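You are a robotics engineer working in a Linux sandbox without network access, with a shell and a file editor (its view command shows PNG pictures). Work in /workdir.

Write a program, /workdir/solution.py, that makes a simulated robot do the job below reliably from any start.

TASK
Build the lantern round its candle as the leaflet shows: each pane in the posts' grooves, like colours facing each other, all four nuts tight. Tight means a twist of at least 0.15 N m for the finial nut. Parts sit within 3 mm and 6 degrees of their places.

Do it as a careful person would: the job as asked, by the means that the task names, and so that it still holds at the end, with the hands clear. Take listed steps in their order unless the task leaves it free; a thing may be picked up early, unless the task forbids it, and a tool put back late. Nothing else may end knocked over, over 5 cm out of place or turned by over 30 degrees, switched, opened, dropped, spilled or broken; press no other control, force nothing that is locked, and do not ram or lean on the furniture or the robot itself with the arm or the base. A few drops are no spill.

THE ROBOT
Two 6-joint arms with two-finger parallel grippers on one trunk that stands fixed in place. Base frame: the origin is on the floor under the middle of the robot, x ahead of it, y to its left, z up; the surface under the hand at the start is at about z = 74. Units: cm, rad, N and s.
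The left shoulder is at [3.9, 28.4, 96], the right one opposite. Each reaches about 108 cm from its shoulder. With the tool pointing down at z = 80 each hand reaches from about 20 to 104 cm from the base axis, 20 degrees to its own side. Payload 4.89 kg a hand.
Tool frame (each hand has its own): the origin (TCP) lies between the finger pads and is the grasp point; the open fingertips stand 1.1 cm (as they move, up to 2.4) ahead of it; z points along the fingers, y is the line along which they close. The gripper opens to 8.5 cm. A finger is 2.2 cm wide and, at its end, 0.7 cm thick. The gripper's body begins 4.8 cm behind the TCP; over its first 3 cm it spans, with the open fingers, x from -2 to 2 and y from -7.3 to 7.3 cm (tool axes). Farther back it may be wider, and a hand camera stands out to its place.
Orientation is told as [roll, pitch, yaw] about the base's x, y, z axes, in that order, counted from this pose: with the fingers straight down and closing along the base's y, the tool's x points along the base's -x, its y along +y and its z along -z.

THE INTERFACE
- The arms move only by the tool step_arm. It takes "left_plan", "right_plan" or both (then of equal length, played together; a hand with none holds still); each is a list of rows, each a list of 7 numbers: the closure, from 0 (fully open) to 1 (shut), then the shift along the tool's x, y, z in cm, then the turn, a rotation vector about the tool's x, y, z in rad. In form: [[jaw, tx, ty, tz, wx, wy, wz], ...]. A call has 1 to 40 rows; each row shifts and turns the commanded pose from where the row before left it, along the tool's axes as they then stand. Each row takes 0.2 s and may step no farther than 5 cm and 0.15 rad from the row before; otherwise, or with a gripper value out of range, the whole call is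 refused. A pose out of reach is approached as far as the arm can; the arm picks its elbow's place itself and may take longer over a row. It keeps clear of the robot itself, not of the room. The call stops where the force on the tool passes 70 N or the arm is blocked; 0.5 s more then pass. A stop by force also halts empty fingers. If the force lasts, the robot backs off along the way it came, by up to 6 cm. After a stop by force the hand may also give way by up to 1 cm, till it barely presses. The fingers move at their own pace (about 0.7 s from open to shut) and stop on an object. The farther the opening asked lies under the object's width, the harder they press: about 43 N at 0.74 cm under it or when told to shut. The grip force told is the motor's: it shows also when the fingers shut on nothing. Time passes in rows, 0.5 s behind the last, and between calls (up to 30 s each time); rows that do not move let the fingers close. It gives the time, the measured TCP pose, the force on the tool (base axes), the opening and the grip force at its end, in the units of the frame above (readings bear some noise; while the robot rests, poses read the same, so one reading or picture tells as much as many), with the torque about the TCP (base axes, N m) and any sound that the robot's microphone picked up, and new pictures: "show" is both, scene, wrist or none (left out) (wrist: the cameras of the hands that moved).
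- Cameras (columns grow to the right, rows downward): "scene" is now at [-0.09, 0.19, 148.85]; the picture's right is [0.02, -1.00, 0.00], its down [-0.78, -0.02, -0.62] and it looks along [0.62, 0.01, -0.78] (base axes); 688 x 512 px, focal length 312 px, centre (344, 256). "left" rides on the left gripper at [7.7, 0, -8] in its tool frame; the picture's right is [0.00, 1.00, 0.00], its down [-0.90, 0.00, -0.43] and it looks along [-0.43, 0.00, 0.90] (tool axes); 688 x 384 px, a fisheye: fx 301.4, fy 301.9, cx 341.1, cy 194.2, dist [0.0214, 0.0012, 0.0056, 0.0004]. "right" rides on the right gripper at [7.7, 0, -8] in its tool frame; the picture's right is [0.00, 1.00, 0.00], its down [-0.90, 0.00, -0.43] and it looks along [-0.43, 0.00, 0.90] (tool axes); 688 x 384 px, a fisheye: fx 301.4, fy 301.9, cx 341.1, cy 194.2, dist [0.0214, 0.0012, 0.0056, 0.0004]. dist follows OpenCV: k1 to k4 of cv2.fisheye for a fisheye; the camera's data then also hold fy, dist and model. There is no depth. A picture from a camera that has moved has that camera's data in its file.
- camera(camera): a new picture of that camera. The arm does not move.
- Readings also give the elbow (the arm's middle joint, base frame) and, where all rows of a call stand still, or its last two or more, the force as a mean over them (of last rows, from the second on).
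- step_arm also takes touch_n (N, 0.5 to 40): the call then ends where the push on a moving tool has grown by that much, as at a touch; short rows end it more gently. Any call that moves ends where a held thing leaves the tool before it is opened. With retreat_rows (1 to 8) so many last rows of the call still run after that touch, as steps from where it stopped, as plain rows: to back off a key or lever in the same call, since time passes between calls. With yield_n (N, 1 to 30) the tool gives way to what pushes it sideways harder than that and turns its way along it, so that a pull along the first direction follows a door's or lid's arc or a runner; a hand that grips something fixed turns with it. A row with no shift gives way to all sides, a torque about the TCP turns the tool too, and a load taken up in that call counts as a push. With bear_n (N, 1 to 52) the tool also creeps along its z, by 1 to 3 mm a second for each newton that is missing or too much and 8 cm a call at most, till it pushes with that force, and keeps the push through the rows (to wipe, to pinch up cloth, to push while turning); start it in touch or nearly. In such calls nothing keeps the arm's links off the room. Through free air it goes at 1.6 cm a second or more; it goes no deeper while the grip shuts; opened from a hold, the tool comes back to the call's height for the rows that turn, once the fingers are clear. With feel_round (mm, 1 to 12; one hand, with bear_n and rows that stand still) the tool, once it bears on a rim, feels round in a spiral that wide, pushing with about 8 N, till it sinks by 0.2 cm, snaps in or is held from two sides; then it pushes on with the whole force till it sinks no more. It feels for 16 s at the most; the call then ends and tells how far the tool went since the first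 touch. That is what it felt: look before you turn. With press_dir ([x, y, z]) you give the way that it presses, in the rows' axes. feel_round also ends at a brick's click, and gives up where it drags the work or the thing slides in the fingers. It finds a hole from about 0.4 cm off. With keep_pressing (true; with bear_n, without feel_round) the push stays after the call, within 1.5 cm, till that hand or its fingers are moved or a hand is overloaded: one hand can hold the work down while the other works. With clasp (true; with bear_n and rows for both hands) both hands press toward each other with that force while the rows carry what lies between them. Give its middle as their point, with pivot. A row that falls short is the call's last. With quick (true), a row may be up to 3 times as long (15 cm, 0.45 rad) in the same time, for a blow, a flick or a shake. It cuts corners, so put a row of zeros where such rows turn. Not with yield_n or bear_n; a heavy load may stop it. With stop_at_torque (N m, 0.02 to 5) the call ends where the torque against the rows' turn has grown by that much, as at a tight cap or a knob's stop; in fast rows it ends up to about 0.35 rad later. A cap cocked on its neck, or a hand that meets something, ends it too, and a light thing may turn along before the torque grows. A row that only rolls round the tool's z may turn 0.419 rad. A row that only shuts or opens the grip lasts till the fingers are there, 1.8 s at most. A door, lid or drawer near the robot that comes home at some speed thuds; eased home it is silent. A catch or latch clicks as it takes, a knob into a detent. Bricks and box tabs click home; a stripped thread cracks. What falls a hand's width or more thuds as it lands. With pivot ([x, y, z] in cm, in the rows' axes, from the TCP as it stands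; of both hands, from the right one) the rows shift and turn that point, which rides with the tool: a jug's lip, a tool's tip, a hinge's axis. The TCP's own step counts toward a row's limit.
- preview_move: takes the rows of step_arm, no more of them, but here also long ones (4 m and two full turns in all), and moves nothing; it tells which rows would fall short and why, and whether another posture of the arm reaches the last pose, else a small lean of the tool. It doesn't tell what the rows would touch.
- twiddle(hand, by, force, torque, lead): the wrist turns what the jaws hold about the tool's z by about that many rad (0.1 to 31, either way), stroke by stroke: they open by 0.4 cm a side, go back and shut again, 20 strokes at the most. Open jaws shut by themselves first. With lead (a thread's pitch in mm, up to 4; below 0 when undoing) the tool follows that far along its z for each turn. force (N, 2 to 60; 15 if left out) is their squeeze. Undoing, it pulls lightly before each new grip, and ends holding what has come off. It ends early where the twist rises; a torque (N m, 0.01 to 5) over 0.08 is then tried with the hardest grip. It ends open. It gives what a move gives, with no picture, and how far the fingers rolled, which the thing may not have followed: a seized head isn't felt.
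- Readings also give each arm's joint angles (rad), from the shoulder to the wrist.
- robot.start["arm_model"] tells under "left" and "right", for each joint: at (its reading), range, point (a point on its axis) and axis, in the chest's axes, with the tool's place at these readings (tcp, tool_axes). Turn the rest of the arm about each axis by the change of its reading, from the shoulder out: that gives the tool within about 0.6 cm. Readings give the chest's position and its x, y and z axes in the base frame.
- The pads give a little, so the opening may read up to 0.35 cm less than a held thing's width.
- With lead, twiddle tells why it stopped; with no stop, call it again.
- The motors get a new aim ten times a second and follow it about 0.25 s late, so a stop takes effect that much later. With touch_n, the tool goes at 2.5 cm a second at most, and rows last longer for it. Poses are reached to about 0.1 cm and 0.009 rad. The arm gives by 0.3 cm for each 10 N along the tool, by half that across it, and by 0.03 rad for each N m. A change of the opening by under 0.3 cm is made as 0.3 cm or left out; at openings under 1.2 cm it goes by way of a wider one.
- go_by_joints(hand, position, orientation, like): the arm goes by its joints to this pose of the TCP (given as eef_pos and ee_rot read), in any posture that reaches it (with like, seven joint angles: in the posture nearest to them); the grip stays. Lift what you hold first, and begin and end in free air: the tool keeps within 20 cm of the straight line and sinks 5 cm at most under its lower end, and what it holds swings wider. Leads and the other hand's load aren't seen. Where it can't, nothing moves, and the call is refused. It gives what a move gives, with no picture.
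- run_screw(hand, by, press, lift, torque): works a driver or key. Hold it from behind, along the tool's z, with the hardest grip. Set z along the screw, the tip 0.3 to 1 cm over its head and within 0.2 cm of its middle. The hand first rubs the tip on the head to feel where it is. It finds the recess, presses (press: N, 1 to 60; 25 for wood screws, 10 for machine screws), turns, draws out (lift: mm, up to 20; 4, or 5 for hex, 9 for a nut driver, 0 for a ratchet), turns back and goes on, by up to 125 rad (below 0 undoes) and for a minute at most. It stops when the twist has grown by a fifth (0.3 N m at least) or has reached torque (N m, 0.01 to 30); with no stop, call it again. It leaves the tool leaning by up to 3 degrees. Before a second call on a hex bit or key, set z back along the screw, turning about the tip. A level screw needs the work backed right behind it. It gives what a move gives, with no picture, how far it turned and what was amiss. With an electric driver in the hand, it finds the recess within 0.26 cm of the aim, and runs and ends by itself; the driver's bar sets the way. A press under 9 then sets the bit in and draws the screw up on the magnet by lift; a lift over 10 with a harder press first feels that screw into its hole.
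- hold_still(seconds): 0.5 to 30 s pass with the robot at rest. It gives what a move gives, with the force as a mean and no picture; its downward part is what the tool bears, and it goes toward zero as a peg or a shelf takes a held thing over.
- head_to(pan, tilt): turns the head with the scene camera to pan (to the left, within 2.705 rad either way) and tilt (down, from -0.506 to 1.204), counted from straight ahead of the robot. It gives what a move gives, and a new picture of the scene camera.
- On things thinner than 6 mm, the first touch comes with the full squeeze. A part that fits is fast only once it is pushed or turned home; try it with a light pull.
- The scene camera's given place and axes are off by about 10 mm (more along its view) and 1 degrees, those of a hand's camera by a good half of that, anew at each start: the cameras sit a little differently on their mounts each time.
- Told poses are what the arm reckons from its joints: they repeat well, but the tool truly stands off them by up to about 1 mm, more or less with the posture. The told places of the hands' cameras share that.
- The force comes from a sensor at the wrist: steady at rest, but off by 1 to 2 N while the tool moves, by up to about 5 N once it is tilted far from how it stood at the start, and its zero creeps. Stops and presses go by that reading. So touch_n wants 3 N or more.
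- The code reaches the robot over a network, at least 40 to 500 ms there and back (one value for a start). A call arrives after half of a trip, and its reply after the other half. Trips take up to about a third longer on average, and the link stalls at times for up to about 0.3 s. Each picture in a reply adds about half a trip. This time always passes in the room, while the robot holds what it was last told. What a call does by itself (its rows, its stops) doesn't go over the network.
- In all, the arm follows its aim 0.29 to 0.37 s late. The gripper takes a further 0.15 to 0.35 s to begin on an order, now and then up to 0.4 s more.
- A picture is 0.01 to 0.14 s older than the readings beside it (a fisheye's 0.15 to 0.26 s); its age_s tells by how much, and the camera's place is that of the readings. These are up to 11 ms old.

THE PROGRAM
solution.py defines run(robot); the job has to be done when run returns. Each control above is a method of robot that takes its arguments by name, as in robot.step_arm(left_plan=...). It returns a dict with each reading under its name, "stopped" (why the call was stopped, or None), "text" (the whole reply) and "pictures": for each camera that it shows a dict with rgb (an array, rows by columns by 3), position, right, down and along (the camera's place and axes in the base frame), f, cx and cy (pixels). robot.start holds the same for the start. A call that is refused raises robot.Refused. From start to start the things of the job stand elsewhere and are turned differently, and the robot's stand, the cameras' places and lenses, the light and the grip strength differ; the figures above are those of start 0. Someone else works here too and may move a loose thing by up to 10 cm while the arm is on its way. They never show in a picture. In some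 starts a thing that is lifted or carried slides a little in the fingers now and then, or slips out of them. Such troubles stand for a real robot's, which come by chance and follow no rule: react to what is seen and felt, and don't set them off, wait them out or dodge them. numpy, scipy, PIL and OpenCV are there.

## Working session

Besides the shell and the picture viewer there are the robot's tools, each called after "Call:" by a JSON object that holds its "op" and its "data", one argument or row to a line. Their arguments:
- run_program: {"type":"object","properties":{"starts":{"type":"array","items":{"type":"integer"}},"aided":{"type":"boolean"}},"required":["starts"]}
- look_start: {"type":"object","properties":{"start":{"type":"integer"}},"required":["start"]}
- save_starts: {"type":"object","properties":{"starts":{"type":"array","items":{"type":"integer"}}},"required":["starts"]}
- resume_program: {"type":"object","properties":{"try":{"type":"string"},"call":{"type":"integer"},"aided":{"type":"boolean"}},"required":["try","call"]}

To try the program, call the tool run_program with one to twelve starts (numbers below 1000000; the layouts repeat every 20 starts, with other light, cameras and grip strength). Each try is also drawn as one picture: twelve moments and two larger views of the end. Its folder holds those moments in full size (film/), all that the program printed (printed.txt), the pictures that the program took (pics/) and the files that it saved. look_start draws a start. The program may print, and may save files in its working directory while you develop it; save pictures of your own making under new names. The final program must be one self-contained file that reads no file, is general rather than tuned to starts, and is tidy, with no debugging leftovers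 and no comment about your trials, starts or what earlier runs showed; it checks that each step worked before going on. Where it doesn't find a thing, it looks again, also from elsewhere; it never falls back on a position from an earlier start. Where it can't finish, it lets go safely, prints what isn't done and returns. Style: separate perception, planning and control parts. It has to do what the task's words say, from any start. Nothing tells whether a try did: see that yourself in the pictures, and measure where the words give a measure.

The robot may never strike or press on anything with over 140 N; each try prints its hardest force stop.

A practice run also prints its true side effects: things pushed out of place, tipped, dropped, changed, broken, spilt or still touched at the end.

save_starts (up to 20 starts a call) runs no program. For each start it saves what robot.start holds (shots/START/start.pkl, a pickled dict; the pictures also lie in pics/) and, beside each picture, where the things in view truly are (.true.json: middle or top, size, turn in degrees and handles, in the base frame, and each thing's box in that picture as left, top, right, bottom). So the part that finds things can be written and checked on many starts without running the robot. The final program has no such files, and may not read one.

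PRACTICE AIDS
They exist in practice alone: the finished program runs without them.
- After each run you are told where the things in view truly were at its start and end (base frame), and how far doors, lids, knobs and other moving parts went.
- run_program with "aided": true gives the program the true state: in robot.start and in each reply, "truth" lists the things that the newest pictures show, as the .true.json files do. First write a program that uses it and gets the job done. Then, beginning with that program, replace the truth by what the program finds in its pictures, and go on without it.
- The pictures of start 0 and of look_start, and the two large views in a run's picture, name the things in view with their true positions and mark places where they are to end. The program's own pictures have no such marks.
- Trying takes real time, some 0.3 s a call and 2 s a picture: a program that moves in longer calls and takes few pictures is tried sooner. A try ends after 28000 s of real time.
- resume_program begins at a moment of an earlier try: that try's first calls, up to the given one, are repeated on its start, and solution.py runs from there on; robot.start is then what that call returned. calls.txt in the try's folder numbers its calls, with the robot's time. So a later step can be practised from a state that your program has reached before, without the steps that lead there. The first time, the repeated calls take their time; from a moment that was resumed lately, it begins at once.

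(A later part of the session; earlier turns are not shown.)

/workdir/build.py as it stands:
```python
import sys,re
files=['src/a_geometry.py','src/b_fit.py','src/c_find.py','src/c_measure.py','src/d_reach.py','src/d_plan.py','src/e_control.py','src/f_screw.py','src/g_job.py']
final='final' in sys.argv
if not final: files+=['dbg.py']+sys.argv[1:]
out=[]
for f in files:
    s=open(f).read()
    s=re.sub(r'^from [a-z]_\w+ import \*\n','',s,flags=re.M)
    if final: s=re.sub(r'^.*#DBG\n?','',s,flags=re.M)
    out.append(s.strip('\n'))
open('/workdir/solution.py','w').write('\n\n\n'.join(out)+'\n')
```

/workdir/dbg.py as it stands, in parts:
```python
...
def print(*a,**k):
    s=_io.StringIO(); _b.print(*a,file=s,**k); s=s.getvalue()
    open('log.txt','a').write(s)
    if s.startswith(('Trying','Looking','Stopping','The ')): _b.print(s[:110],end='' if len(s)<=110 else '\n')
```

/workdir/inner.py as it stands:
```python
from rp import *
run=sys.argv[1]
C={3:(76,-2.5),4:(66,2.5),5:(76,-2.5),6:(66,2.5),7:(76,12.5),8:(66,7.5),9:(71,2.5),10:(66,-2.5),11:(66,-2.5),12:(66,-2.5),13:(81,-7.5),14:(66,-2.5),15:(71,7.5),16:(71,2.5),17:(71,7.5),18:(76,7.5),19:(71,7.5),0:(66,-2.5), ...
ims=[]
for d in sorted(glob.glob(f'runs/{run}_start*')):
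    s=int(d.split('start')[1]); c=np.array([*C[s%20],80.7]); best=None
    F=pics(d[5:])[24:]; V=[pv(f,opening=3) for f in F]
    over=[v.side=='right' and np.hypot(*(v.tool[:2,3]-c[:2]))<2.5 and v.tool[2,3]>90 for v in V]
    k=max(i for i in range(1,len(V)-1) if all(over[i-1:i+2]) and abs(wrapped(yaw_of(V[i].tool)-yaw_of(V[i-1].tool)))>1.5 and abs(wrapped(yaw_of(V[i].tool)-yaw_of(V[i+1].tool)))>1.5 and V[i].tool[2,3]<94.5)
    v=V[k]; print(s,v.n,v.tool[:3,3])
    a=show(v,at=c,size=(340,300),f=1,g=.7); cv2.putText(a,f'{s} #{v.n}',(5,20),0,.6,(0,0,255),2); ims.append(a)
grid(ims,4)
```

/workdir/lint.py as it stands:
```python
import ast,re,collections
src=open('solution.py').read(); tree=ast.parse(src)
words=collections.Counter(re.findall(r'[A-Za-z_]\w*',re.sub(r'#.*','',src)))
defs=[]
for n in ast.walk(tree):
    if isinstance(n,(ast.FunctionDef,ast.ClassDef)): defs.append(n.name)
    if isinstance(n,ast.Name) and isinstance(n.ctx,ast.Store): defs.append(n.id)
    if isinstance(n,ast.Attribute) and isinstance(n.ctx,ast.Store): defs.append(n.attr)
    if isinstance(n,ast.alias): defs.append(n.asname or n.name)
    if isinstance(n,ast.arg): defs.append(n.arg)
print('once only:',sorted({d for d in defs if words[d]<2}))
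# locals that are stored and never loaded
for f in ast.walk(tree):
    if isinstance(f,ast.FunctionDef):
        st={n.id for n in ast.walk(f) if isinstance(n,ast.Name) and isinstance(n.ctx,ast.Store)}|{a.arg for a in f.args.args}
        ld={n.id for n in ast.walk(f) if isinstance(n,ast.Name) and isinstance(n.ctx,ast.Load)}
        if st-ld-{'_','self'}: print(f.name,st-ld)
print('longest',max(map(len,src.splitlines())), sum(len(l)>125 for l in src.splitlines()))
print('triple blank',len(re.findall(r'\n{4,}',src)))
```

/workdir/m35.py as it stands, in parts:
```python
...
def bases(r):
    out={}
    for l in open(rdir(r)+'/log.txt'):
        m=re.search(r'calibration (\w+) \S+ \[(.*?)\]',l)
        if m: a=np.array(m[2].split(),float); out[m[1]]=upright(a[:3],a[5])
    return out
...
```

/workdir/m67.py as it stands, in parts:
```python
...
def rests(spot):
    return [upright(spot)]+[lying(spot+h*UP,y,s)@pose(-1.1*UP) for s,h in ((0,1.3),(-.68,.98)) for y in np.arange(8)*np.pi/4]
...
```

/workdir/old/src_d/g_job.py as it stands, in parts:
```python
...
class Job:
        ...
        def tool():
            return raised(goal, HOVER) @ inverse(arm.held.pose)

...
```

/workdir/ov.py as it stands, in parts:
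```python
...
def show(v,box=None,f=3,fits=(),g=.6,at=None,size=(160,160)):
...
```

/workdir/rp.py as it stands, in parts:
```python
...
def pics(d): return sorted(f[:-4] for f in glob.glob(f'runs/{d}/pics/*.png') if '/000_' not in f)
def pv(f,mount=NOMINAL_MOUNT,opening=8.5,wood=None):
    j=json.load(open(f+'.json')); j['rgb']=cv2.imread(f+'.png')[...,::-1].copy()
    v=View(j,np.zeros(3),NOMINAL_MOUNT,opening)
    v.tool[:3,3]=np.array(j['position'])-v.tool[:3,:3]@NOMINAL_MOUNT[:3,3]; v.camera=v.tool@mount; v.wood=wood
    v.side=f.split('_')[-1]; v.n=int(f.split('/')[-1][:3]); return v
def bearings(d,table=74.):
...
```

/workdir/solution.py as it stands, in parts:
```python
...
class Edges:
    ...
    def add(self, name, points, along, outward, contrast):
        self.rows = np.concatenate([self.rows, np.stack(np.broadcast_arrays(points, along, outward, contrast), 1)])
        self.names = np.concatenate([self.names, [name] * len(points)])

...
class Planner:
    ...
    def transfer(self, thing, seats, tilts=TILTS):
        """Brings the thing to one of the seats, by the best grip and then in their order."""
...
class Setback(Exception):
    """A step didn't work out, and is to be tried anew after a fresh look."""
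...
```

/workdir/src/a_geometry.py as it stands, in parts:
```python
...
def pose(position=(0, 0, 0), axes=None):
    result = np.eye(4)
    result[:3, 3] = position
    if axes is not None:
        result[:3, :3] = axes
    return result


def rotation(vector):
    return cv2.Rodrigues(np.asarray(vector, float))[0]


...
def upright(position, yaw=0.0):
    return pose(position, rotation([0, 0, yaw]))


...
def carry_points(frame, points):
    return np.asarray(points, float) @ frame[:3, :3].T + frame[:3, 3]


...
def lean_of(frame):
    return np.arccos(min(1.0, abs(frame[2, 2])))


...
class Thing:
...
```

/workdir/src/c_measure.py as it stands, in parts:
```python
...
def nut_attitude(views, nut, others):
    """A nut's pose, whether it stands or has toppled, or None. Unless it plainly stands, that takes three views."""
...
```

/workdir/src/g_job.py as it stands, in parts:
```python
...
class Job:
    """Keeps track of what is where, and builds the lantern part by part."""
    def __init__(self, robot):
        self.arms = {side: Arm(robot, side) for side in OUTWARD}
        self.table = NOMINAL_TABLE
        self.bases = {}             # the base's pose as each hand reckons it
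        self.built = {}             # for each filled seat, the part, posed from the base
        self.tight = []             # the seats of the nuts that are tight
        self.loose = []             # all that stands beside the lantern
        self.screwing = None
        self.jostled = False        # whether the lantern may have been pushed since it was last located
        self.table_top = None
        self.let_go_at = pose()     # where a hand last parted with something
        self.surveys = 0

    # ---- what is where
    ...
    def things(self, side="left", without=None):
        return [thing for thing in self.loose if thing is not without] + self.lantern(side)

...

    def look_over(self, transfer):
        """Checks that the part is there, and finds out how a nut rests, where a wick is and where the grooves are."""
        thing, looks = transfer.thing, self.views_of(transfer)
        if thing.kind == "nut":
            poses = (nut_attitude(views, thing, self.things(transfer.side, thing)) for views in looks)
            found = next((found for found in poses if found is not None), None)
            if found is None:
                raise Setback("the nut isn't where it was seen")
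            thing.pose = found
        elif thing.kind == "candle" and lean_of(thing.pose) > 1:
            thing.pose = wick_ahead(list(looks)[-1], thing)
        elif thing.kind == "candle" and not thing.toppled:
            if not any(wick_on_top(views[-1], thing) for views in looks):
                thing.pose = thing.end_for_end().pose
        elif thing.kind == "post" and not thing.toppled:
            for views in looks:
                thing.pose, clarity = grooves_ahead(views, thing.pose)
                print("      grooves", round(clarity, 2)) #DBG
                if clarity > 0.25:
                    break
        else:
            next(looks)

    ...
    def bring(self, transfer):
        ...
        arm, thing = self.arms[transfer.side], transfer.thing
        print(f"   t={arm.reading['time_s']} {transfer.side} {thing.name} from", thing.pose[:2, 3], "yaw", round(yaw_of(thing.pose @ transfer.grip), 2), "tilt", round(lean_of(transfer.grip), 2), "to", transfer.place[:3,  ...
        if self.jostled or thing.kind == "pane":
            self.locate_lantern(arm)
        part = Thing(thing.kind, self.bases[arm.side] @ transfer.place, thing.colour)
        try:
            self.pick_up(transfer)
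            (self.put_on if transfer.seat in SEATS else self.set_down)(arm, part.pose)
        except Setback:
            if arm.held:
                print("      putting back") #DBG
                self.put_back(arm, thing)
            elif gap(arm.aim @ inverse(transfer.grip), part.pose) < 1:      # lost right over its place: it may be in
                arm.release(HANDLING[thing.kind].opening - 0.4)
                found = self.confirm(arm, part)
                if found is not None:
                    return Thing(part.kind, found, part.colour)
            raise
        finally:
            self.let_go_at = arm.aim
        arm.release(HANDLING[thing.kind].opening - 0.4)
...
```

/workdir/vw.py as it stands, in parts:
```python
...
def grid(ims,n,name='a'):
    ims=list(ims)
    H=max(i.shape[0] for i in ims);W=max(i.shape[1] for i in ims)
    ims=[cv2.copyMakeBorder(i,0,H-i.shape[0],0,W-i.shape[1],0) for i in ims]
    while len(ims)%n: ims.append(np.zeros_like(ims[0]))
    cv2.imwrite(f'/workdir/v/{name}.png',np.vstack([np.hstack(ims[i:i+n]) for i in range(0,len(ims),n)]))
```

```bash
cd /workdir; python3 inner.py 048; cat src/f_screw.py; grep -n "twiddle" runs/048_start136/calls.txt | cut -c1-170
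```

```text
130 327 [65.845 -2.579 92.255]
131 355 [65.878 -2.489 92.329]
132 542 [66.156 -2.512 92.435]
133 418 [81.067 -7.446 92.308]
134 412 [66.015 -2.544 92.377]
135 351 [71.04   7.428 92.446]
136 351 [70.962  2.466 92.418]
137 340 [71.084  7.498 92.355]
from e_control import *
# =============================================================================
# Control: screwing a nut on
# =============================================================================


class Screwing:
    """Screws one nut down its rod, stroke by stroke, and counts how far it has turned."""

    WOUND_UP, ROLL_STEP, STROKE_STEPS = 2.5, 0.4, 13
    PITCH, LEAST_TURN = 0.1, 30.0
    SNUG, TIGHT, TIGHT_ENOUGH = 0.12, 0.3, 0.22
    CLEAR = 3.4

    def __init__(self, arm):
        self.arm, self.turned = arm, 0.0

    def wound_up(self, position):
        """The upright tool at this position, with the wrist turned back for a stroke."""
        return self.arm.reach.upright_tool(position, self.WOUND_UP)

    def stroke(self, lead=0.0, **options):
        """Turns clockwise as far as the wrist goes. True if the twist stopped it."""
        arm, before = self.arm, self.arm.wrist_angle
        row = [0, 0, lead * self.ROLL_STEP / (2 * np.pi), 0, 0, self.ROLL_STEP]
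        stopped = arm.send([row] * self.STROKE_STEPS + [arm.STILL], stop_at_torque=self.SNUG, **options)
        print("      stroke", round(arm.wrist_angle - before, 2), arm.pose[:3, 3], arm.force, arm.twist, arm.opening, stopped) #DBG
        self.turned += abs(arm.wrist_angle - before)
        return stopped is not None

    def start(self):
        """Lowers the nut from just over the rod's tip, gives it a first turn, and tries it with a light pull."""
        arm, self.turned = self.arm, 0.0
        if not arm.feel(raised(arm.aim, -1.0), 3, 0.1):
            raise Setback("the nut didn't meet its rod")
        print("      nut touch", arm.load_pose[:3, 3]) #DBG
        self.stroke(bear_n=3)
        arm.move(raised(arm.aim, 0.1))
        caught = arm.feel(raised(arm.aim, 0.4), 3, 0.05)
        print("      pull", caught, arm.pose[:3, 3], arm.force) #DBG
        if not caught:
            raise Setback("the nut hasn't caught its thread")

    def grip_anew(self, tool):
        """Lets go of the nut, turns to the tool pose and grips again. Returns the twist read with open fingers."""
        arm = self.arm
        arm.release(self.CLEAR)
        back = arm.reach.unwound_yaw(tool) - arm.reach.unwound_yaw(arm.pose)
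        count = int(abs(back) / self.ROLL_STEP) + 1
        arm.send([[0, 0, 0, 0, 0, -back / count]] * count + [arm.STILL])
        arm.move(tool)
        idle = arm.twist
        arm.grip(0)
        if arm.opening < HANDLING["nut"].width[0]:
            raise Setback("the nut isn't on its rod")
        return idle

    def tighten(self, position):
        """Turns on in small steps. True once the nut holds against the twist; pads that slip round it give less."""
        arm = self.arm
        idle = self.grip_anew(arm.reach.upright_tool(position, 1.5))
        for step in range(30):
            arm.send([[0, 0, 0, 0, 0, 0.03]] * 2 + [arm.STILL] * 2)
            print("      tighten", round(arm.twist - idle, 2), end="") #DBG
            if abs(arm.twist - idle) >= (self.TIGHT if step < 14 else self.TIGHT_ENOUGH):
                return True
        return False

    def finish(self, position):
        """Runs the nut down, with the TCP at the position, tightens it and lets go."""
        for _ in range(14):
            self.grip_anew(self.wound_up(position))
            if self.stroke(self.PITCH) and self.turned > self.LEAST_TURN and self.tighten(position):
                print("\n      turned", self.turned) #DBG
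                self.arm.release(self.CLEAR)
                return
        raise Setback("the nut doesn't come tight")
```

View /workdir/v/a.png

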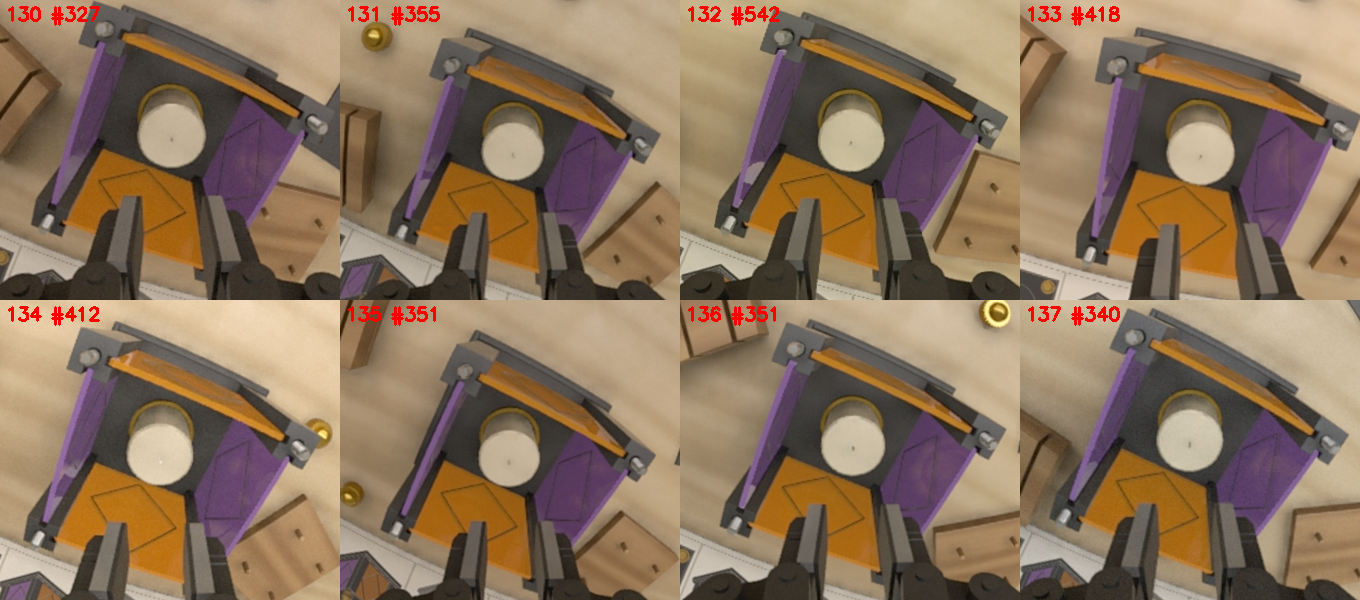

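```bash
cd /workdir; sed -n '1,3p' runs/048_start136/calls.txt | cut -c1-200; grep -n "bear_n" runs/048_start136/calls.txt | cut -c1-200; grep -n -i "left the\|thud" runs/048_start136/calls.txt | cut -c1-200 | head; python3 - <<'E'
from rp import *
F=pics('048_start136'); c=np.array([71,2.5])
for f in F:
    n=int(f.split('/')[-1][:3])
    if n>360:
        v=pv(f); p=v.tool[:3,3]
        if p[2]<100: print(n,v.side,p.round(1),round(lean_of(v.tool@pose([0,0,0],rotation([np.pi,0,0]))),2),end=' | ')
E
```

```text
1 1.7 s step_arm
2 4.9 s step_arm
3 7.2 s step_arm
363 left [57.7 22.4 83.3] 0.01 | 370 left [71.   2.5 95.9] 0.01 | 376 left [71.   2.4 93.3] 0.01 | 379 left [56.3  9.4 95.4] 0.0 | 382 left [56.3  9.5 81.2] 0.0 | 388 left [76.2  7.6 94. ] 0.0 | 455 right [54.5 -2.2 95.4] 0.0 | 459 right [54.4 -2.2 81.3] 0.0 | 502 right [54.4 -4.  95.6] 0.0 | 505 right [54.5 -3.9 81.3] 0.0 | 512 right [65.7 -2.7 94.1] 0.0 | 521 right [54.6 -3.8 82.8] 0.0 | 566 right [54.4 -3.9 95.6] 0.0 | 569 right [54.5 -3.8 81.3] 0.0 | 607 right [54.5 -4.  95.6] 0.0 | 610 right [54.6 -3.8 81.4] 0.0 | 616 right [65.8 -2.7 94.2] 0.0 | 629 right [54.7 -3.8 82.8] 0.0 | 668 right [54.4 -4.  95.6] 0.0 | 670 right [52.7 -0.4 97.6] 0.0 | 672 right [56.2 -7.6 97.6] 0.0 | 675 right [54.4 -5.  81.8] 0.68 | 682 right [45.7 -0.7 83.4] 0.26 | 688 right [45.1 -1.3 96.9] 0.0 | 691 right [44.8  1.2 95.5] 0.78 | 693 right [42.5  4.4 97.5] 0.0 | 695 right [47.2 -2.2 97.5] 0.0 | 701 left [45.   1.2 81.6] 0.79 | 708 left [47.  -0.3 82.8] 0.78 | 713 left [45.8 -1.  96.5] 0.0 | 717 left [45.7 -1.  95.4] 0.0 | 719 left [48.   2.3 97.5] 0.0 | 721 left [43.4 -4.3 97.4] 0.0 | 724 left [45.7 -1.1 81.3] 0.0 | 767 right [ 53.5 -24.4  95.6] 0.01 | 770 right [ 53.5 -24.6  81.3] 0.01 | 807 right [ 51.7 -18.9  95.6] 0.0 | 810 right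 [ 51.7 -18.9  81.3] 0.0 | 816 right [65.8 -2.7 94.1] 0.0 | 886 right [ 48.9 -11.3  95.5] 0.01 | 889 right [ 48.9 -11.3  81.3] 0.01 | 895 right [65.7  7.7 94.2] 0.01 | 957 right [47.9 -3.3 95.4] 0.0 | 960 right [47.9 -3.1 81.2] 0.01 | 967 right [76.1 -2.7 94.1] 0.0 | 
```

```bash
cd /workdir; python3 - <<'E'
from rp import *
F={int(f.split('/')[-1][:3]):f for f in pics('048_start136')}
ims=[]
for n in (459,505,512,521,569,610,616,629,668,810,816,895):
    v=pv(F[n]); c=carry_points(v.tool,np.array([0,0,1.0]))
    a=show(v,at=c,size=(150,130),f=2.5,g=.7); cv2.putText(a,f'#{n}',(5,20),0,.6,(0,0,255),2); ims.append(a)
grid(ims,4)
E
```

```text
(no output)
```

View /workdir/v/a.png

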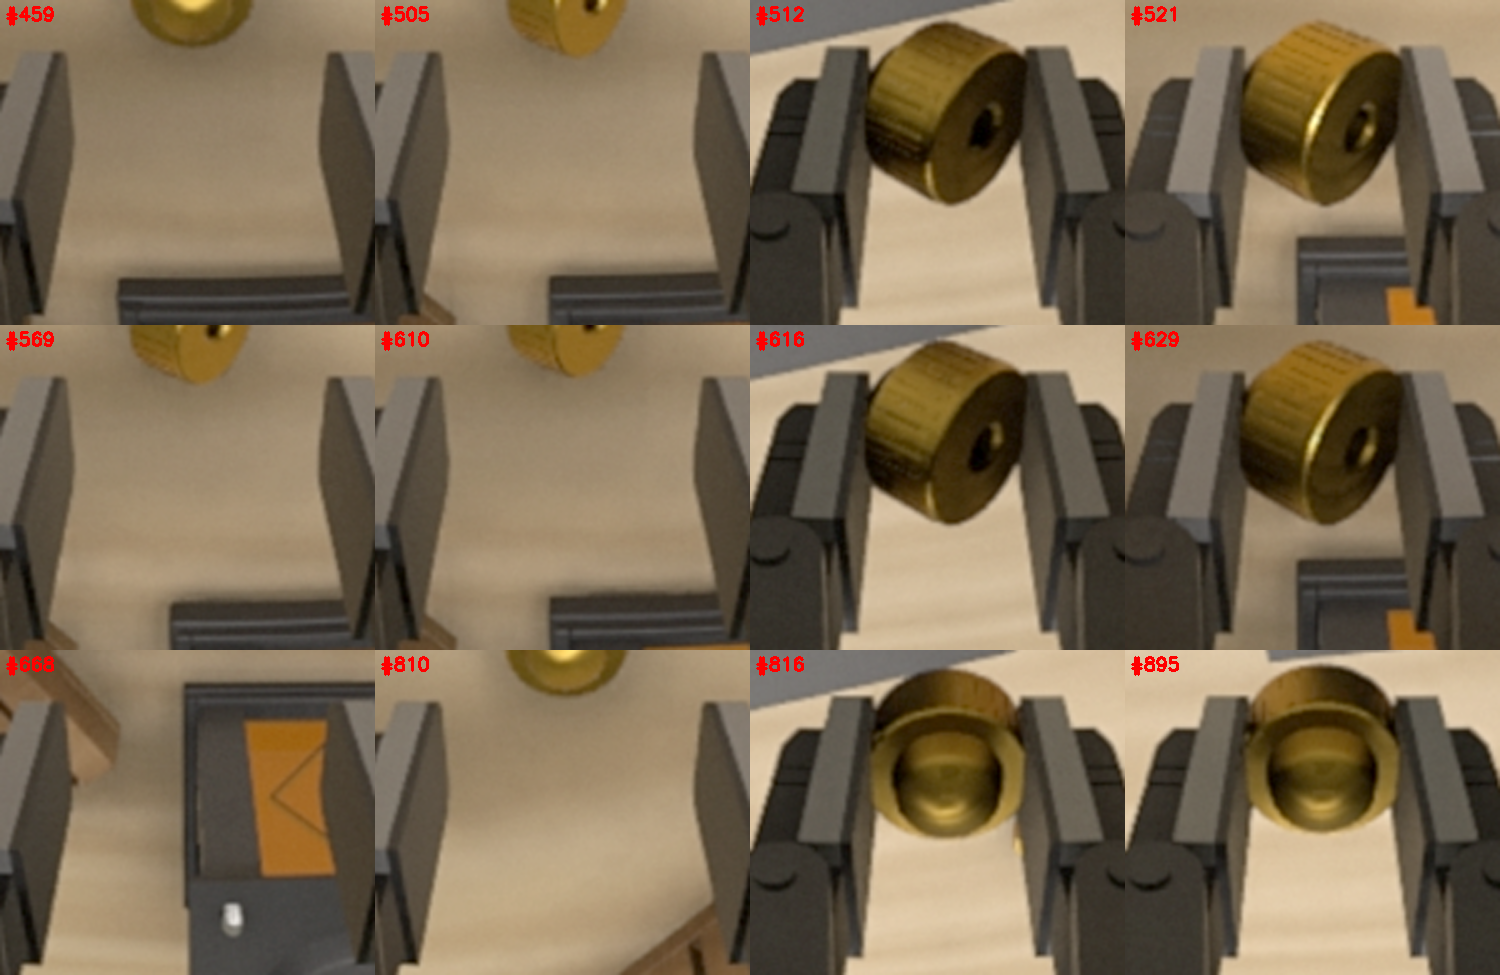

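```bash
cd /workdir; grep -h "attitude" runs/0[34]*/printed.txt | awk '{print $2,$3,$4}' | sort -n | tr '\n' ';'; echo; cat > m112.py <<'E'
from rp import *
import io,contextlib
with contextlib.redirect_stdout(io.StringIO()): _,mounts,wood,bases,loose=bearings('048_start136')
F={int(f.split('/')[-1][:3]):f for f in pics('048_start136')}
def V(ns): return [pv(F[n],mounts[F[n].split('_')[-1]],4.5,wood[F[n].split('_')[-1]]) for n in ns]
z=bases['left'][2,3]; others=[Thing('base',bases['left'])]
for name,ns,at in (('tipped',(502,),(54.4,-4)),('tipped',(566,),(54.4,-3.9)),('tipped',(607,),(54.5,-4)),('tipped',(668,670,672),(54.4,-4)),('tipped',(502,670,672),(54.4,-4)),('tipped',(607,670,672),(54.5,-4)),('standing',(717,719,721),(45.7,-1))):
    r=nut_attitude(V(ns),Thing('nut',upright([*at,z])),others); print(name,ns,'->',None if r is None else round(lean_of(r),2))
E
python3 m112.py
```

```text
      nut stands 0.96
tipped (502,) -> 0.0
      nut stands 0.96
tipped (566,) -> 0.0
      nut stands 1.0
tipped (607,) -> 0.0
      nut stands 0.81
      attitude 0.81 0.62 0.98
tipped (668, 670, 672) -> 0.89
      nut stands 0.87
      attitude 0.87 0.62 0.98
tipped (502, 670, 672) -> 0.89
      nut stands 0.88
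      attitude 0.88 0.63 0.98
tipped (607, 670, 672) -> 0.89
      nut stands 0.87
      attitude 0.87 0.63 0.72
standing (717, 719, 721) -> 0.0
```

```bash
cd /workdir; python3 - <<'E'
def sub(f,*pairs):
    s=open(f).read()
    for a,b in pairs:
        assert s.count(a)==1,(f,a,s.count(a))
        s=s.replace(a,b)
    open(f,'w').write(s)
sub('src/g_job.py',
('''        self.surveys = 0
''','''        self.fumbled = set()        # the kinds of parts that a hand has failed with; those may have toppled
        self.surveys = 0
'''),
('''    def look_over(self, transfer):
''','''    def nut_pose(self, nut, looks, others):
        """How a nut rests. From one side a tipped nut can pass for standing, so one that may have fallen gets all looks."""
        poses = (nut_attitude(views, nut, others) for views in looks)
        poses = (found for found in poses if found is not None)
        found = next(reversed(list(poses)) if "nut" in self.fumbled else poses, None)
        if found is None:
            raise Setback("the nut isn't where it was seen")
        return found

    def look_over(self, transfer):
'''),
('''            poses = (nut_attitude(views, thing, self.things(transfer.side, thing)) for views in looks)
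            found = next((found for found in poses if found is not None), None)
            if found is None:
                raise Setback("the nut isn't where it was seen")
            thing.pose = found
''','''            thing.pose = self.nut_pose(thing, looks, self.things(transfer.side, thing))
'''),
('''        except Setback:
            if arm.held:
                print("      putting back") #DBG
''','''        except Setback:
            self.fumbled.add(thing.kind)
            if arm.held:
                print("      putting back") #DBG
'''))
E
python3 build.py final && python3 lint.py; diff old/final_e.py solution.py
cat >> m112.py <<'E'
job=Job.__new__(Job)
for fumbled in (set(),{'nut'}):
    job.fumbled=fumbled
    for name,ns,at in (('tipped',(607,670,672),(54.5,-4)),('standing',(717,719,721),(45.7,-1))):
        vs=V(ns)
        with contextlib.redirect_stdout(io.StringIO()): r=job.nut_pose(Thing('nut',upright([*at,z])),(vs[:k] for k in (1,2,3)),others)
        print(fumbled,name,round(lean_of(r),2))
E
python3 m112.py | tail -4; grep -h "attitude" runs/*/printed.txt | awk '{print $2,$3,$4}' | sort -n | tr '\n' ';'
```

```text
once only: ['run']
longest 124 0
triple blank 0
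1633a1634
>         self.fumbled = set()        # the kinds of parts that a hand has failed with; those may have toppled
1783a1785,1793
>     def nut_pose(self, nut, looks, others):
>         """How a nut rests. From one side a tipped nut can pass for standing, so one that may have fallen gets all looks."""
>         poses = (nut_attitude(views, nut, others) for views in looks)
>         poses = (found for found in poses if found is not None)
>         found = next(reversed(list(poses)) if "nut" in self.fumbled else poses, None)
>         if found is None:
>             raise Setback("the nut isn't where it was seen")
>         return found
> 
1788,1792c1798
<             poses = (nut_attitude(views, thing, self.things(transfer.side, thing)) for views in looks)
<             found = next((found for found in poses if found is not None), None)
<             if found is None:
<                 raise Setback("the nut isn't where it was seen")
<             thing.pose = found
---
>             thing.pose = self.nut_pose(thing, looks, self.things(transfer.side, thing))
1970a1977
>             self.fumbled.add(thing.kind)
set() tipped 0.0
set() standing 0.0
{'nut'} tipped 0.89
{'nut'} standing 0.0
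```

Call:
{"op": "run_program", "data": {
  "starts": [138,143,144,145,150,152,154,155,156,161]
}}

```text
start 138: the program ran to its end; ended at 1379 s after 637 calls; force stops 0; side effects: none; picture: runs/049_start138/film.png
truly, at the start (base frame, cm): lantern candle middle [88.3, 10.9, 76.9], turned 93.0 degrees; grooved post middle [75.4, 26.7, 80.9], turned -94.0 degrees; grooved post middle [74.9, 20.1, 80.9], turned -94.0 degrees; grooved post middle [82.0, 26.2, 80.9], turned -94.0 degrees; grooved post middle [81.5, 19.6, 80.9], turned -94.0 degrees; amber pane middle [77.3, -3.6, 80.2], turned -2.0 degrees; violet pane middle [77.0, -15.6, 80.2], turned -2.0 degrees; amber pane middle [77.2, -7.6, 80.2], turned -2.0 degrees; violet pane middle [77.1, -11.6, 80.2], turned -2.0 degrees; lantern roof middle [62.5, 34.8, 76.1], turned -100.0 degrees; finial nut middle [57.5, 3.3, 75.1], turned -155.0 degrees; finial nut middle [63.9, -3.0, 75.1], turned 166.0 degrees; finial nut middle [73.5, -29.5, 75.1], turned -99.0 degrees; finial nut middle [56.7, -20.2, 75.1], turned 78.0 degrees; pane rack middle [77.1, -9.6, 75.7], turned -92.0 degrees; peg board middle [78.5, 23.1, 75.5], turned -94.0 degrees
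truly, at the end (base frame, cm): grooved post middle [70.7, 2.2, 80.7], turned 0.0 degrees; grooved post middle [81.1, 2.1, 80.7], turned 89.0 degrees; grooved post middle [70.9, 12.7, 80.7], turned -91.0 degrees; amber pane middle [70.8, 7.4, 80.6], turned -91.0 degrees; violet pane middle [75.9, 2.1, 80.6], turned -1.0 degrees; lantern roof middle [76.0, 7.4, 88.3], turned -91.0 degrees; finial nut middle [70.8, 12.7, 87.6], turned -135.0 degrees; finial nut middle [81.2, 12.6, 87.6], turned -176.0 degrees; finial nut middle [70.7, 2.3, 87.6], turned 37.0 degrees; finial nut middle [81.1, 2.2, 87.6], turned -156.0 degrees
The lantern is built, and its four nuts are tight.

start 143: the program ran to its end; ended at 1490 s after 734 calls; force stops 0; side effects: none; picture: runs/049_start143/film.png
truly, at the start (base frame, cm): lantern candle middle [56.4, -2.1, 76.9], turned 109.0 degrees; grooved post middle [72.4, 22.3, 80.9], turned -61.0 degrees; grooved post middle [75.6, 16.5, 80.9], turned -61.0 degrees; grooved post middle [78.1, 25.5, 80.9], turned -61.0 degrees; grooved post middle [81.4, 19.8, 80.9], turned -61.0 degrees; amber pane middle [83.6, -14.8, 80.2], turned 4.0 degrees; violet pane middle [84.4, -26.7, 80.2], turned 4.0 degrees; amber pane middle [83.9, -18.7, 80.2], turned 4.0 degrees; violet pane middle [84.1, -22.7, 80.2], turned 4.0 degrees; lantern roof middle [54.0, 12.1, 76.1], turned 97.0 degrees; finial nut middle [63.3, -11.4, 75.1], turned 150.0 degrees; finial nut middle [71.0, -15.7, 75.1], turned 100.0 degrees; finial nut middle [66.0, -24.1, 75.1], turned 55.0 degrees; finial nut middle [56.9, -23.5, 75.1], turned -170.0 degrees; pane rack middle [84.0, -20.7, 75.7], turned -86.0 degrees; peg board middle [76.9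, 21.0, 75.5], turned -61.0 degrees
truly, at the end (base frame, cm): grooved post middle [81.2, -7.7, 80.7], turned 90.0 degrees; grooved post middle [70.9, -7.8, 80.7], turned 0.0 degrees; grooved post middle [70.8, 2.7, 80.7], turned -91.0 degrees; amber pane middle [70.8, -2.6, 80.6], turned 90.0 degrees; violet pane middle [76.1, -7.7, 80.6], turned 0.0 degrees; lantern roof middle [76.0, -2.6, 88.3], turned 90.0 degrees; finial nut middle [70.8, 2.6, 87.6], turned 119.0 degrees; finial nut middle [70.8, -7.8, 87.6], turned -38.0 degrees; finial nut middle [81.2, 2.7, 87.6], turned -99.0 degrees; finial nut middle [81.2, -7.7, 87.6], turned 29.0 degrees
Looking again: the nut isn't where it was seen.
Looking again: the nut left the right hand.
The lantern is built, and its four nuts are tight.

start 144: the program ran to its end; ended at 1474 s after 652 calls; force stops 0; side effects: none; picture: runs/049_start144/film.png
truly, at the start (base frame, cm): lantern candle middle [55.6, -33.1, 76.9], turned -29.0 degrees; grooved post middle [67.4, 20.9, 80.9], turned -94.0 degrees; grooved post middle [66.9, 14.3, 80.9], turned -94.0 degrees; grooved post middle [73.9, 20.4, 80.9], turned -94.0 degrees; grooved post middle [73.5, 13.9, 80.9], turned -94.0 degrees; amber pane middle [75.8, -9.6, 80.2], turned 6.0 degrees; violet pane middle [77.0, -21.5, 80.2], turned 6.0 degrees; amber pane middle [76.2, -13.5, 80.2], turned 6.0 degrees; violet pane middle [76.6, -17.5, 80.2], turned 6.0 degrees; lantern roof middle [48.8, 20.9, 76.1], turned -4.0 degrees; finial nut middle [66.6, -12.1, 75.1], turned -30.0 degrees; finial nut middle [54.1, -12.7, 75.1], turned -108.0 degrees; finial nut middle [69.1, -32.4, 75.1], turned -145.0 degrees; finial nut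 middle [47.8, -13.1, 75.1], turned -46.0 degrees; peg board middle [70.4, 17.4, 75.5], turned -94.0 degrees; pane rack middle [76.4, -15.5, 75.7], turned -84.0 degrees
truly, at the end (base frame, cm): grooved post middle [60.8, -2.8, 80.7], turned 0.0 degrees; grooved post middle [71.3, -2.8, 80.7], turned 90.0 degrees; grooved post middle [71.3, 7.6, 80.7], turned 180.0 degrees; grooved post middle [60.9, 7.6, 80.7], turned -90.0 degrees; amber pane middle [60.9, 2.4, 80.6], turned 90.0 degrees; violet pane middle [66.1, 7.6, 80.6], turned 0.0 degrees; violet pane middle [66.0, -2.8, 80.6], turned 0.0 degrees; lantern roof middle [66.0, 2.4, 88.3], turned 0.0 degrees; finial nut middle [60.8, -2.8, 87.6], turned 154.0 degrees; finial nut middle [60.8, 7.6, 87.6], turned 63.0 degrees; finial nut middle [71.2, 7.6, 87.6], turned -47.0 degrees; finial nut middle [71.2, -2.8, 87.6], turned 151.0 degrees
Looking again: the nut isn't where it was seen.
The lantern is built, and its four nuts are tight.

start 145: the program ran to its end; ended at 1667 s after 727 calls; force stops 0; side effects: none; picture: runs/049_start145/film.png
truly, at the start (base frame, cm): lantern candle middle [60.3, -8.4, 76.9], turned 133.0 degrees; grooved post middle [81.6, 25.6, 80.9], turned -77.0 degrees; grooved post middle [83.0, 19.2, 80.9], turned -77.0 degrees; grooved post middle [88.0, 27.1, 80.9], turned -77.0 degrees; grooved post middle [89.5, 20.7, 80.9], turned -77.0 degrees; amber pane middle [77.5, -18.8, 80.2], turned 29.0 degrees; violet pane middle [83.2, -29.3, 80.2], turned 29.0 degrees; amber pane middle [79.4, -22.3, 80.2], turned 29.0 degrees; violet pane middle [81.3, -25.8, 80.2], turned 29.0 degrees; lantern roof middle [57.1, 20.1, 76.1], turned 68.0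 degrees; finial nut middle [71.8, 14.3, 75.1], turned 36.0 degrees; finial nut middle [51.6, -5.4, 75.1], turned -148.0 degrees; finial nut middle [89.0, -4.6, 75.1], turned 45.0 degrees; finial nut middle [66.6, -34.6, 75.1], turned -114.0 degrees; pane rack middle [80.3, -24.0, 75.7], turned -61.0 degrees; lantern base middle [76.0, -2.5, 80.7], turned -90.0 degrees
truly, at the end (base frame, cm): grooved post middle [81.2, -7.8, 80.7], turned 89.0 degrees; grooved post middle [70.9, -7.7, 80.7], turned 0.0 degrees; grooved post middle [70.9, 2.6, 80.7], turned -90.0 degrees; amber pane middle [70.9, -2.6, 80.6], turned 90.0 degrees; violet pane middle [76.0, -7.7, 80.6], turned -1.0 degrees; lantern roof middle [75.9, -2.6, 88.3], turned 90.0 degrees; finial nut middle [70.8, 2.7, 87.6], turned -133.0 degrees; finial nut middle [81.2, -7.8, 87.6], turned 3.0 degrees; finial nut middle [81.2, 2.6, 87.6], turned -1.0 degrees; finial nut middle [70.8, -7.7, 87.6], turned 121.0 degrees
Looking again: the nut isn't where it was seen.
The lantern is built, and its four nuts are tight.

start 150: the program ran to its end; ended at 1354 s after 646 calls; force stops 0; side effects: none; picture: runs/049_start150/film.png
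truly, at the start (base frame, cm): lantern candle middle [55.5, -22.5, 76.9], turned 149.0 degrees; grooved post middle [70.0, 16.0, 80.9], turned -82.0 degrees; grooved post middle [70.9, 9.4, 80.9], turned -82.0 degrees; grooved post middle [76.5, 16.9, 80.9], turned -82.0 degrees; grooved post middle [77.5, 10.4, 80.9], turned -82.0 degrees; amber pane middle [70.9, -16.0, 80.2], turned -24.0 degrees; violet pane middle [66.0, -27.0, 80.2], turned -24.0 degrees; amber pane middle [69.3, -19.7, 80.2], turned -24.0 degrees; violet pane middle [67.6, -23.3, 80.2], turned -24.0 degrees; lantern roof middle [57.9, 17.2, 76.1], turned -95.0 degrees; finial nut middle [79.6, -19.2, 75.1], turned 22.0 degrees; finial nut middle [70.4, -38.0, 75.1], turned 163.0 degrees; finial nut middle [52.5, -0.4, 75.1], turned 13.0 degrees; finial nut middle [64.7, -34.2, 75.1], turned 140.0 degrees; pane rack middle [68.4, -21.5, 75.7], turned -114.0 degrees; lantern base middle [66.0, -2.5, 80.7], turned -90.0 degrees
truly, at the end (base frame, cm): grooved post middle [71.2, -7.8, 80.7], turned 90.0 degrees; grooved post middle [60.7, -7.6, 80.7], turned 0.0 degrees; grooved post middle [60.8, 2.7, 80.7], turned -90.0 degrees; violet pane middle [65.8, -7.6, 80.6], turned -1.0 degrees; amber pane middle [60.8, -2.5, 80.6], turned -90.0 degrees; lantern roof middle [65.9, -2.4, 88.3], turned -90.0 degrees; finial nut middle [71.2, 2.7, 87.6], turned 174.0 degrees; finial nut middle [60.8, -7.7, 87.6], turned -172.0 degrees; finial nut middle [71.2, -7.7, 87.6], turned 139.0 degrees; finial nut middle [60.8, 2.7, 87.6], turned -152.0 degrees
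Looking again: the candle isn't where it was seen.
The lantern is built, and its four nuts are tight.

start 152: the program ran to its end; ended at 1329 s after 631 calls; force stops 0; side effects: none; picture: runs/049_start152/film.png
truly, at the start (base frame, cm): lantern candle middle [59.4, -15.5, 76.9], turned -15.0 degrees; grooved post middle [65.3, 19.3, 80.9], turned -81.0 degrees; grooved post middle [66.3, 12.8, 80.9], turned -81.0 degrees; grooved post middle [71.8, 20.3, 80.9], turned -81.0 degrees; grooved post middle [72.9, 13.8, 80.9], turned -81.0 degrees; amber pane middle [75.4, -21.6, 80.2], turned -5.0 degrees; violet pane middle [74.3, -33.5, 80.2], turned -5.0 degrees; amber pane middle [75.0, -25.6, 80.2], turned -5.0 degrees; violet pane middle [74.6, -29.5, 80.2], turned -5.0 degrees; lantern roof middle [39.7, 13.6, 76.1], turned 131.0 degrees; finial nut middle [53.4, -5.5, 75.1], turned 75.0 degrees; finial nut middle [54.9, -24.4, 75.1], turned 132.0 degrees; finial nut middle [76.4, -5.3, 75.1], turned 99.0 degrees; finial nut middle [75.6, -38.8, 75.1], turned 88.0 degrees; pane rack middle [74.8, -27.5, 75.7], turned -95.0 degrees; peg board middle [69.1, 16.6, 75.5], turned -81.0 degrees
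truly, at the end (base frame, cm): grooved post middle [71.2, -7.8, 80.7], turned 90.0 degrees; grooved post middle [60.8, -7.7, 80.7], turned 0.0 degrees; grooved post middle [60.8, 2.7, 80.7], turned -91.0 degrees; violet pane middle [65.9, -7.8, 80.6], turned 0.0 degrees; amber pane middle [60.8, -2.4, 80.6], turned -90.0 degrees; lantern roof middle [66.0, -2.5, 88.3], turned 90.0 degrees; finial nut middle [71.2, -7.8, 87.6], turned 168.0 degrees; finial nut middle [60.8, -7.7, 87.6], turned 152.0 degrees; finial nut middle [60.8, 2.7, 87.6], turned 157.0 degrees; finial nut middle [71.2, 2.6, 87.6], turned 137.0 degrees
The lantern is built, and its four nuts are tight.

start 154: the program ran to its end; ended at 1407 s after 661 calls; force stops 0; side effects: none; picture: runs/049_start154/film.png
truly, at the start (base frame, cm): lantern candle middle [47.6, -39.6, 76.9], turned 84.0 degrees; grooved post middle [73.2, 20.3, 80.9], turned -118.0 degrees; grooved post middle [70.1, 14.5, 80.9], turned -118.0 degrees; grooved post middle [79.0, 17.2, 80.9], turned -118.0 degrees; grooved post middle [75.9, 11.4, 80.9], turned -118.0 degrees; amber pane middle [67.6, -24.1, 80.2], turned -15.0 degrees; violet pane middle [64.5, -35.6, 80.2], turned -15.0 degrees; amber pane middle [66.6, -27.9, 80.2], turned -15.0 degrees; violet pane middle [65.5, -31.8, 80.2], turned -15.0 degrees; lantern roof middle [53.2, 23.4, 76.1], turned -157.0 degrees; finial nut middle [52.0, -12.6, 75.1], turned -14.0 degrees; finial nut middle [72.4, -13.7, 75.1], turned -118.0 degrees; finial nut middle [60.4, 10.8, 75.1], turned -155.0 degrees; finial nut middle [47.8, -5.3, 75.1], turned 57.0 degrees; pane rack middle [66.1, -29.8, 75.7], turned -105.0 degrees; peg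 board middle [74.5, 15.8, 75.5], turned -118.0 degrees
truly, at the end (base frame, cm): grooved post middle [60.7, -7.7, 80.7], turned 0.0 degrees; grooved post middle [71.1, -7.8, 80.7], turned 90.0 degrees; grooved post middle [60.8, 2.7, 80.7], turned -90.0 degrees; violet pane middle [65.9, -7.8, 80.6], turned -1.0 degrees; amber pane middle [60.8, -2.5, 80.6], turned -90.0 degrees; lantern roof middle [65.9, -2.5, 88.3], turned 179.0 degrees; finial nut middle [60.8, 2.7, 87.6], turned 141.0 degrees; finial nut middle [71.2, 2.6, 87.6], turned 1.0 degrees; finial nut middle [60.7, -7.7, 87.6], turned 26.0 degrees; finial nut middle [71.1, -7.8, 87.6], turned -117.0 degrees; pane rack middle [66.1, -29.8, 75.7], turned -105.0 degrees
Looking again: the nut isn't where it was seen.
The lantern is built, and its four nuts are tight.

start 155: the program ran to its end; ended at 1329 s after 664 calls; force stops 0; side effects: none; picture: runs/049_start155/film.png
truly, at the start (base frame, cm): lantern candle middle [83.8, 5.2, 76.9], turned 24.0 degrees; grooved post middle [77.1, 31.3, 80.9], turned -99.0 degrees; grooved post middle [76.1, 24.7, 80.9], turned -99.0 degrees; grooved post middle [83.6, 30.2, 80.9], turned -99.0 degrees; grooved post middle [82.6, 23.7, 80.9], turned -99.0 degrees; amber pane middle [66.4, -9.7, 80.2], turned 2.0 degrees; violet pane middle [66.9, -21.7, 80.2], turned 2.0 degrees; amber pane middle [66.6, -13.7, 80.2], turned 2.0 degrees; violet pane middle [66.7, -17.7, 80.2], turned 2.0 degrees; lantern roof middle [57.2, 28.8, 76.1], turned 109.0 degrees; finial nut middle [95.4, -22.8, 75.1], turned -3.0 degrees; finial nut middle [43.7, -6.6, 75.1], turned 121.0 degrees; finial nut middle [78.9, -26.0, 75.1],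 turned 42.0 degrees; finial nut middle [85.0, -4.7, 75.1], turned -6.0 degrees; pane rack middle [66.7, -15.7, 75.7], turned -88.0 degrees; lantern base middle [71.0, 7.5, 80.7], turned -90.0 degrees
truly, at the end (base frame, cm): grooved post middle [65.8, 2.3, 80.7], turned 0.0 degrees; grooved post middle [76.2, 2.3, 80.7], turned 90.0 degrees; grooved post middle [65.8, 12.7, 80.7], turned -90.0 degrees; amber pane middle [65.8, 7.5, 80.6], turned 91.0 degrees; violet pane middle [71.0, 2.4, 80.6], turned 0.0 degrees; lantern roof middle [71.0, 7.5, 88.3], turned 90.0 degrees; finial nut middle [76.2, 12.7, 87.6], turned 93.0 degrees; finial nut middle [76.2, 2.3, 87.6], turned 155.0 degrees; finial nut middle [65.8, 12.7, 87.6], turned 70.0 degrees; finial nut middle [65.8, 2.3, 87.6], turned 140.0 degrees
Looking again: the candle isn't where it was seen.
The lantern is built, and its four nuts are tight.

start 156: the program ran to its end; ended at 1581 s after 717 calls; force stops 0; side effects: none; picture: runs/049_start156/film.png
truly, at the start (base frame, cm): lantern candle middle [48.4, 7.3, 76.9], turned -147.0 degrees; grooved post middle [75.0, 24.6, 80.9], turned -56.0 degrees; grooved post middle [78.7, 19.1, 80.9], turned -56.0 degrees; grooved post middle [80.5, 28.2, 80.9], turned -56.0 degrees; grooved post middle [84.1, 22.7, 80.9], turned -56.0 degrees; amber pane middle [63.8, -11.8, 80.2], turned 36.0 degrees; violet pane middle [70.9, -21.5, 80.2], turned 36.0 degrees; amber pane middle [66.2, -15.0, 80.2], turned 36.0 degrees; violet pane middle [68.6, -18.3, 80.2], turned 36.0 degrees; lantern roof middle [57.6, 22.4, 76.1], turned -154.0 degrees; finial nut middle [56.3, 9.5, 75.1], turned -129.0 degrees; finial nut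 middle [59.3, -1.8, 75.1], turned 10.0 degrees; finial nut middle [53.4, -24.6, 75.1], turned -131.0 degrees; finial nut middle [54.5, -2.2, 75.1], turned 116.0 degrees; pane rack middle [67.4, -16.7, 75.7], turned -54.0 degrees; peg board middle [79.6, 23.6, 75.5], turned -56.0 degrees
truly, at the end (base frame, cm): grooved post middle [76.1, -2.8, 80.7], turned 90.0 degrees; grooved post middle [65.8, -2.7, 80.7], turned 0.0 degrees; grooved post middle [65.8, 7.7, 80.7], turned -90.0 degrees; grooved post middle [76.1, 7.7, 80.7], turned -180.0 degrees; amber pane middle [65.8, 2.5, 80.6], turned 90.0 degrees; violet pane middle [71.0, 7.7, 80.6], turned 0.0 degrees; violet pane middle [71.0, -2.7, 80.6], turned 0.0 degrees; lantern roof middle [71.0, 2.5, 88.3], turned 180.0 degrees; finial nut middle [76.2, 7.7, 87.6], turned 13.0 degrees; finial nut middle [76.1, -2.7, 87.6], turned -164.0 degrees; finial nut middle [65.8, 7.7, 87.6], turned 100.0 degrees; finial nut middle [65.7, -2.7, 87.6], turned -106.0 degrees
Looking again: the nut isn't where it was seen.
The lantern is built, and its four nuts are tight.

start 161: the program ran to its end; ended at 1841 s after 768 calls; force stops 0; side effects: none; picture: runs/049_start161/film.png
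truly, at the start (base frame, cm): lantern candle middle [56.6, -4.8, 76.9], turned 125.0 degrees; grooved post middle [83.0, 24.0, 80.9], turned -99.0 degrees; grooved post middle [82.0, 17.4, 80.9], turned -99.0 degrees; grooved post middle [89.5, 23.0, 80.9], turned -99.0 degrees; grooved post middle [88.5, 16.5, 80.9], turned -99.0 degrees; amber pane middle [74.2, -17.3, 80.2], turned 4.0 degrees; violet pane middle [75.1, -29.2, 80.2], turned 4.0 degrees; amber pane middle [74.5, -21.3, 80.2], turned 4.0 degrees; violet pane middle [74.8, -25.2, 80.2], turned 4.0 degrees; lantern roof middle [67.8, 20.9, 76.1], turned 129.0 degrees; finial nut middle [48.5, -27.4, 75.1], turned 151.0 degrees; finial nut middle [84.8, -37.8, 75.1], turned -156.0 degrees; finial nut middle [85.8, -15.9, 75.1], turned 52.0 degrees; finial nut middle [71.0, -34.9, 75.1], turned 69.0 degrees; lantern base middle [76.0, -2.5, 80.7], turned -90.0 degrees; peg board middle [85.7, 20.2, 75.5], turned -99.0 degrees
truly, at the end (base frame, cm): grooved post middle [70.8, -7.7, 80.7], turned 0.0 degrees; grooved post middle [81.2, -7.7, 80.7], turned 90.0 degrees; grooved post middle [81.2, 2.7, 80.7], turned -179.0 degrees; grooved post middle [70.7, 2.7, 80.7], turned -90.0 degrees; amber pane middle [70.8, -2.6, 80.6], turned 91.0 degrees; violet pane middle [75.9, 2.6, 80.6], turned 0.0 degrees; violet pane middle [76.0, -7.7, 80.6], turned 0.0 degrees; lantern roof middle [75.9, -2.5, 88.3], turned 90.0 degrees; finial nut middle [81.2, -7.8, 87.6], turned 1.0 degrees; finial nut middle [70.8, -7.8, 87.6], turned -77.0 degrees; finial nut middle [81.2, 2.6, 87.6], turned -151.0 degrees; finial nut middle [70.8, 2.6, 87.6], turned -57.0 degrees
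Looking again: the candle isn't where it was seen.
Looking again: the nut left the right hand.
Looking again: the nut left the right hand.
The lantern is built, and its four nuts are tight.
```

```bash
cd /workdir; cp solution.py old/final_f.py; cmp solution.py runs/049_start161/solution.py && echo same; python3 lint.py; grep -n "DBG\|open(\|pickle\|truth" solution.py; grep -n "^import\|^from" solution.py; sed -i 's/grid(ims,4)/grid(ims+[ims[0]*0]*(-len(ims)%4),4)/' inner.py; python3 inner.py 049
```

```text
same
once only: ['run']
longest 124 0
triple blank 0
6:from collections import Counter
7:from dataclasses import dataclass, replace
8:from functools import cache, partial
9:from itertools import product
11:import cv2
12:import numpy as np
13:from scipy.ndimage import gaussian_filter1d
14:from scipy.spatial.transform import Rotation
138 389 [76.124  7.245 92.424]
143 360 [75.984 -2.459 92.277]
144 343 [66.087  2.521 92.342]
145 389 [76.035 -2.584 92.335]
150 386 [65.984 -2.359 92.378]
152 384 [66.021 -2.704 92.406]
154 391 [65.989 -2.582 92.339]
155 399 [70.958  7.655 92.357]
156 403 [70.824  2.484 92.361]
161 375 [75.913 -2.5   92.384]
```

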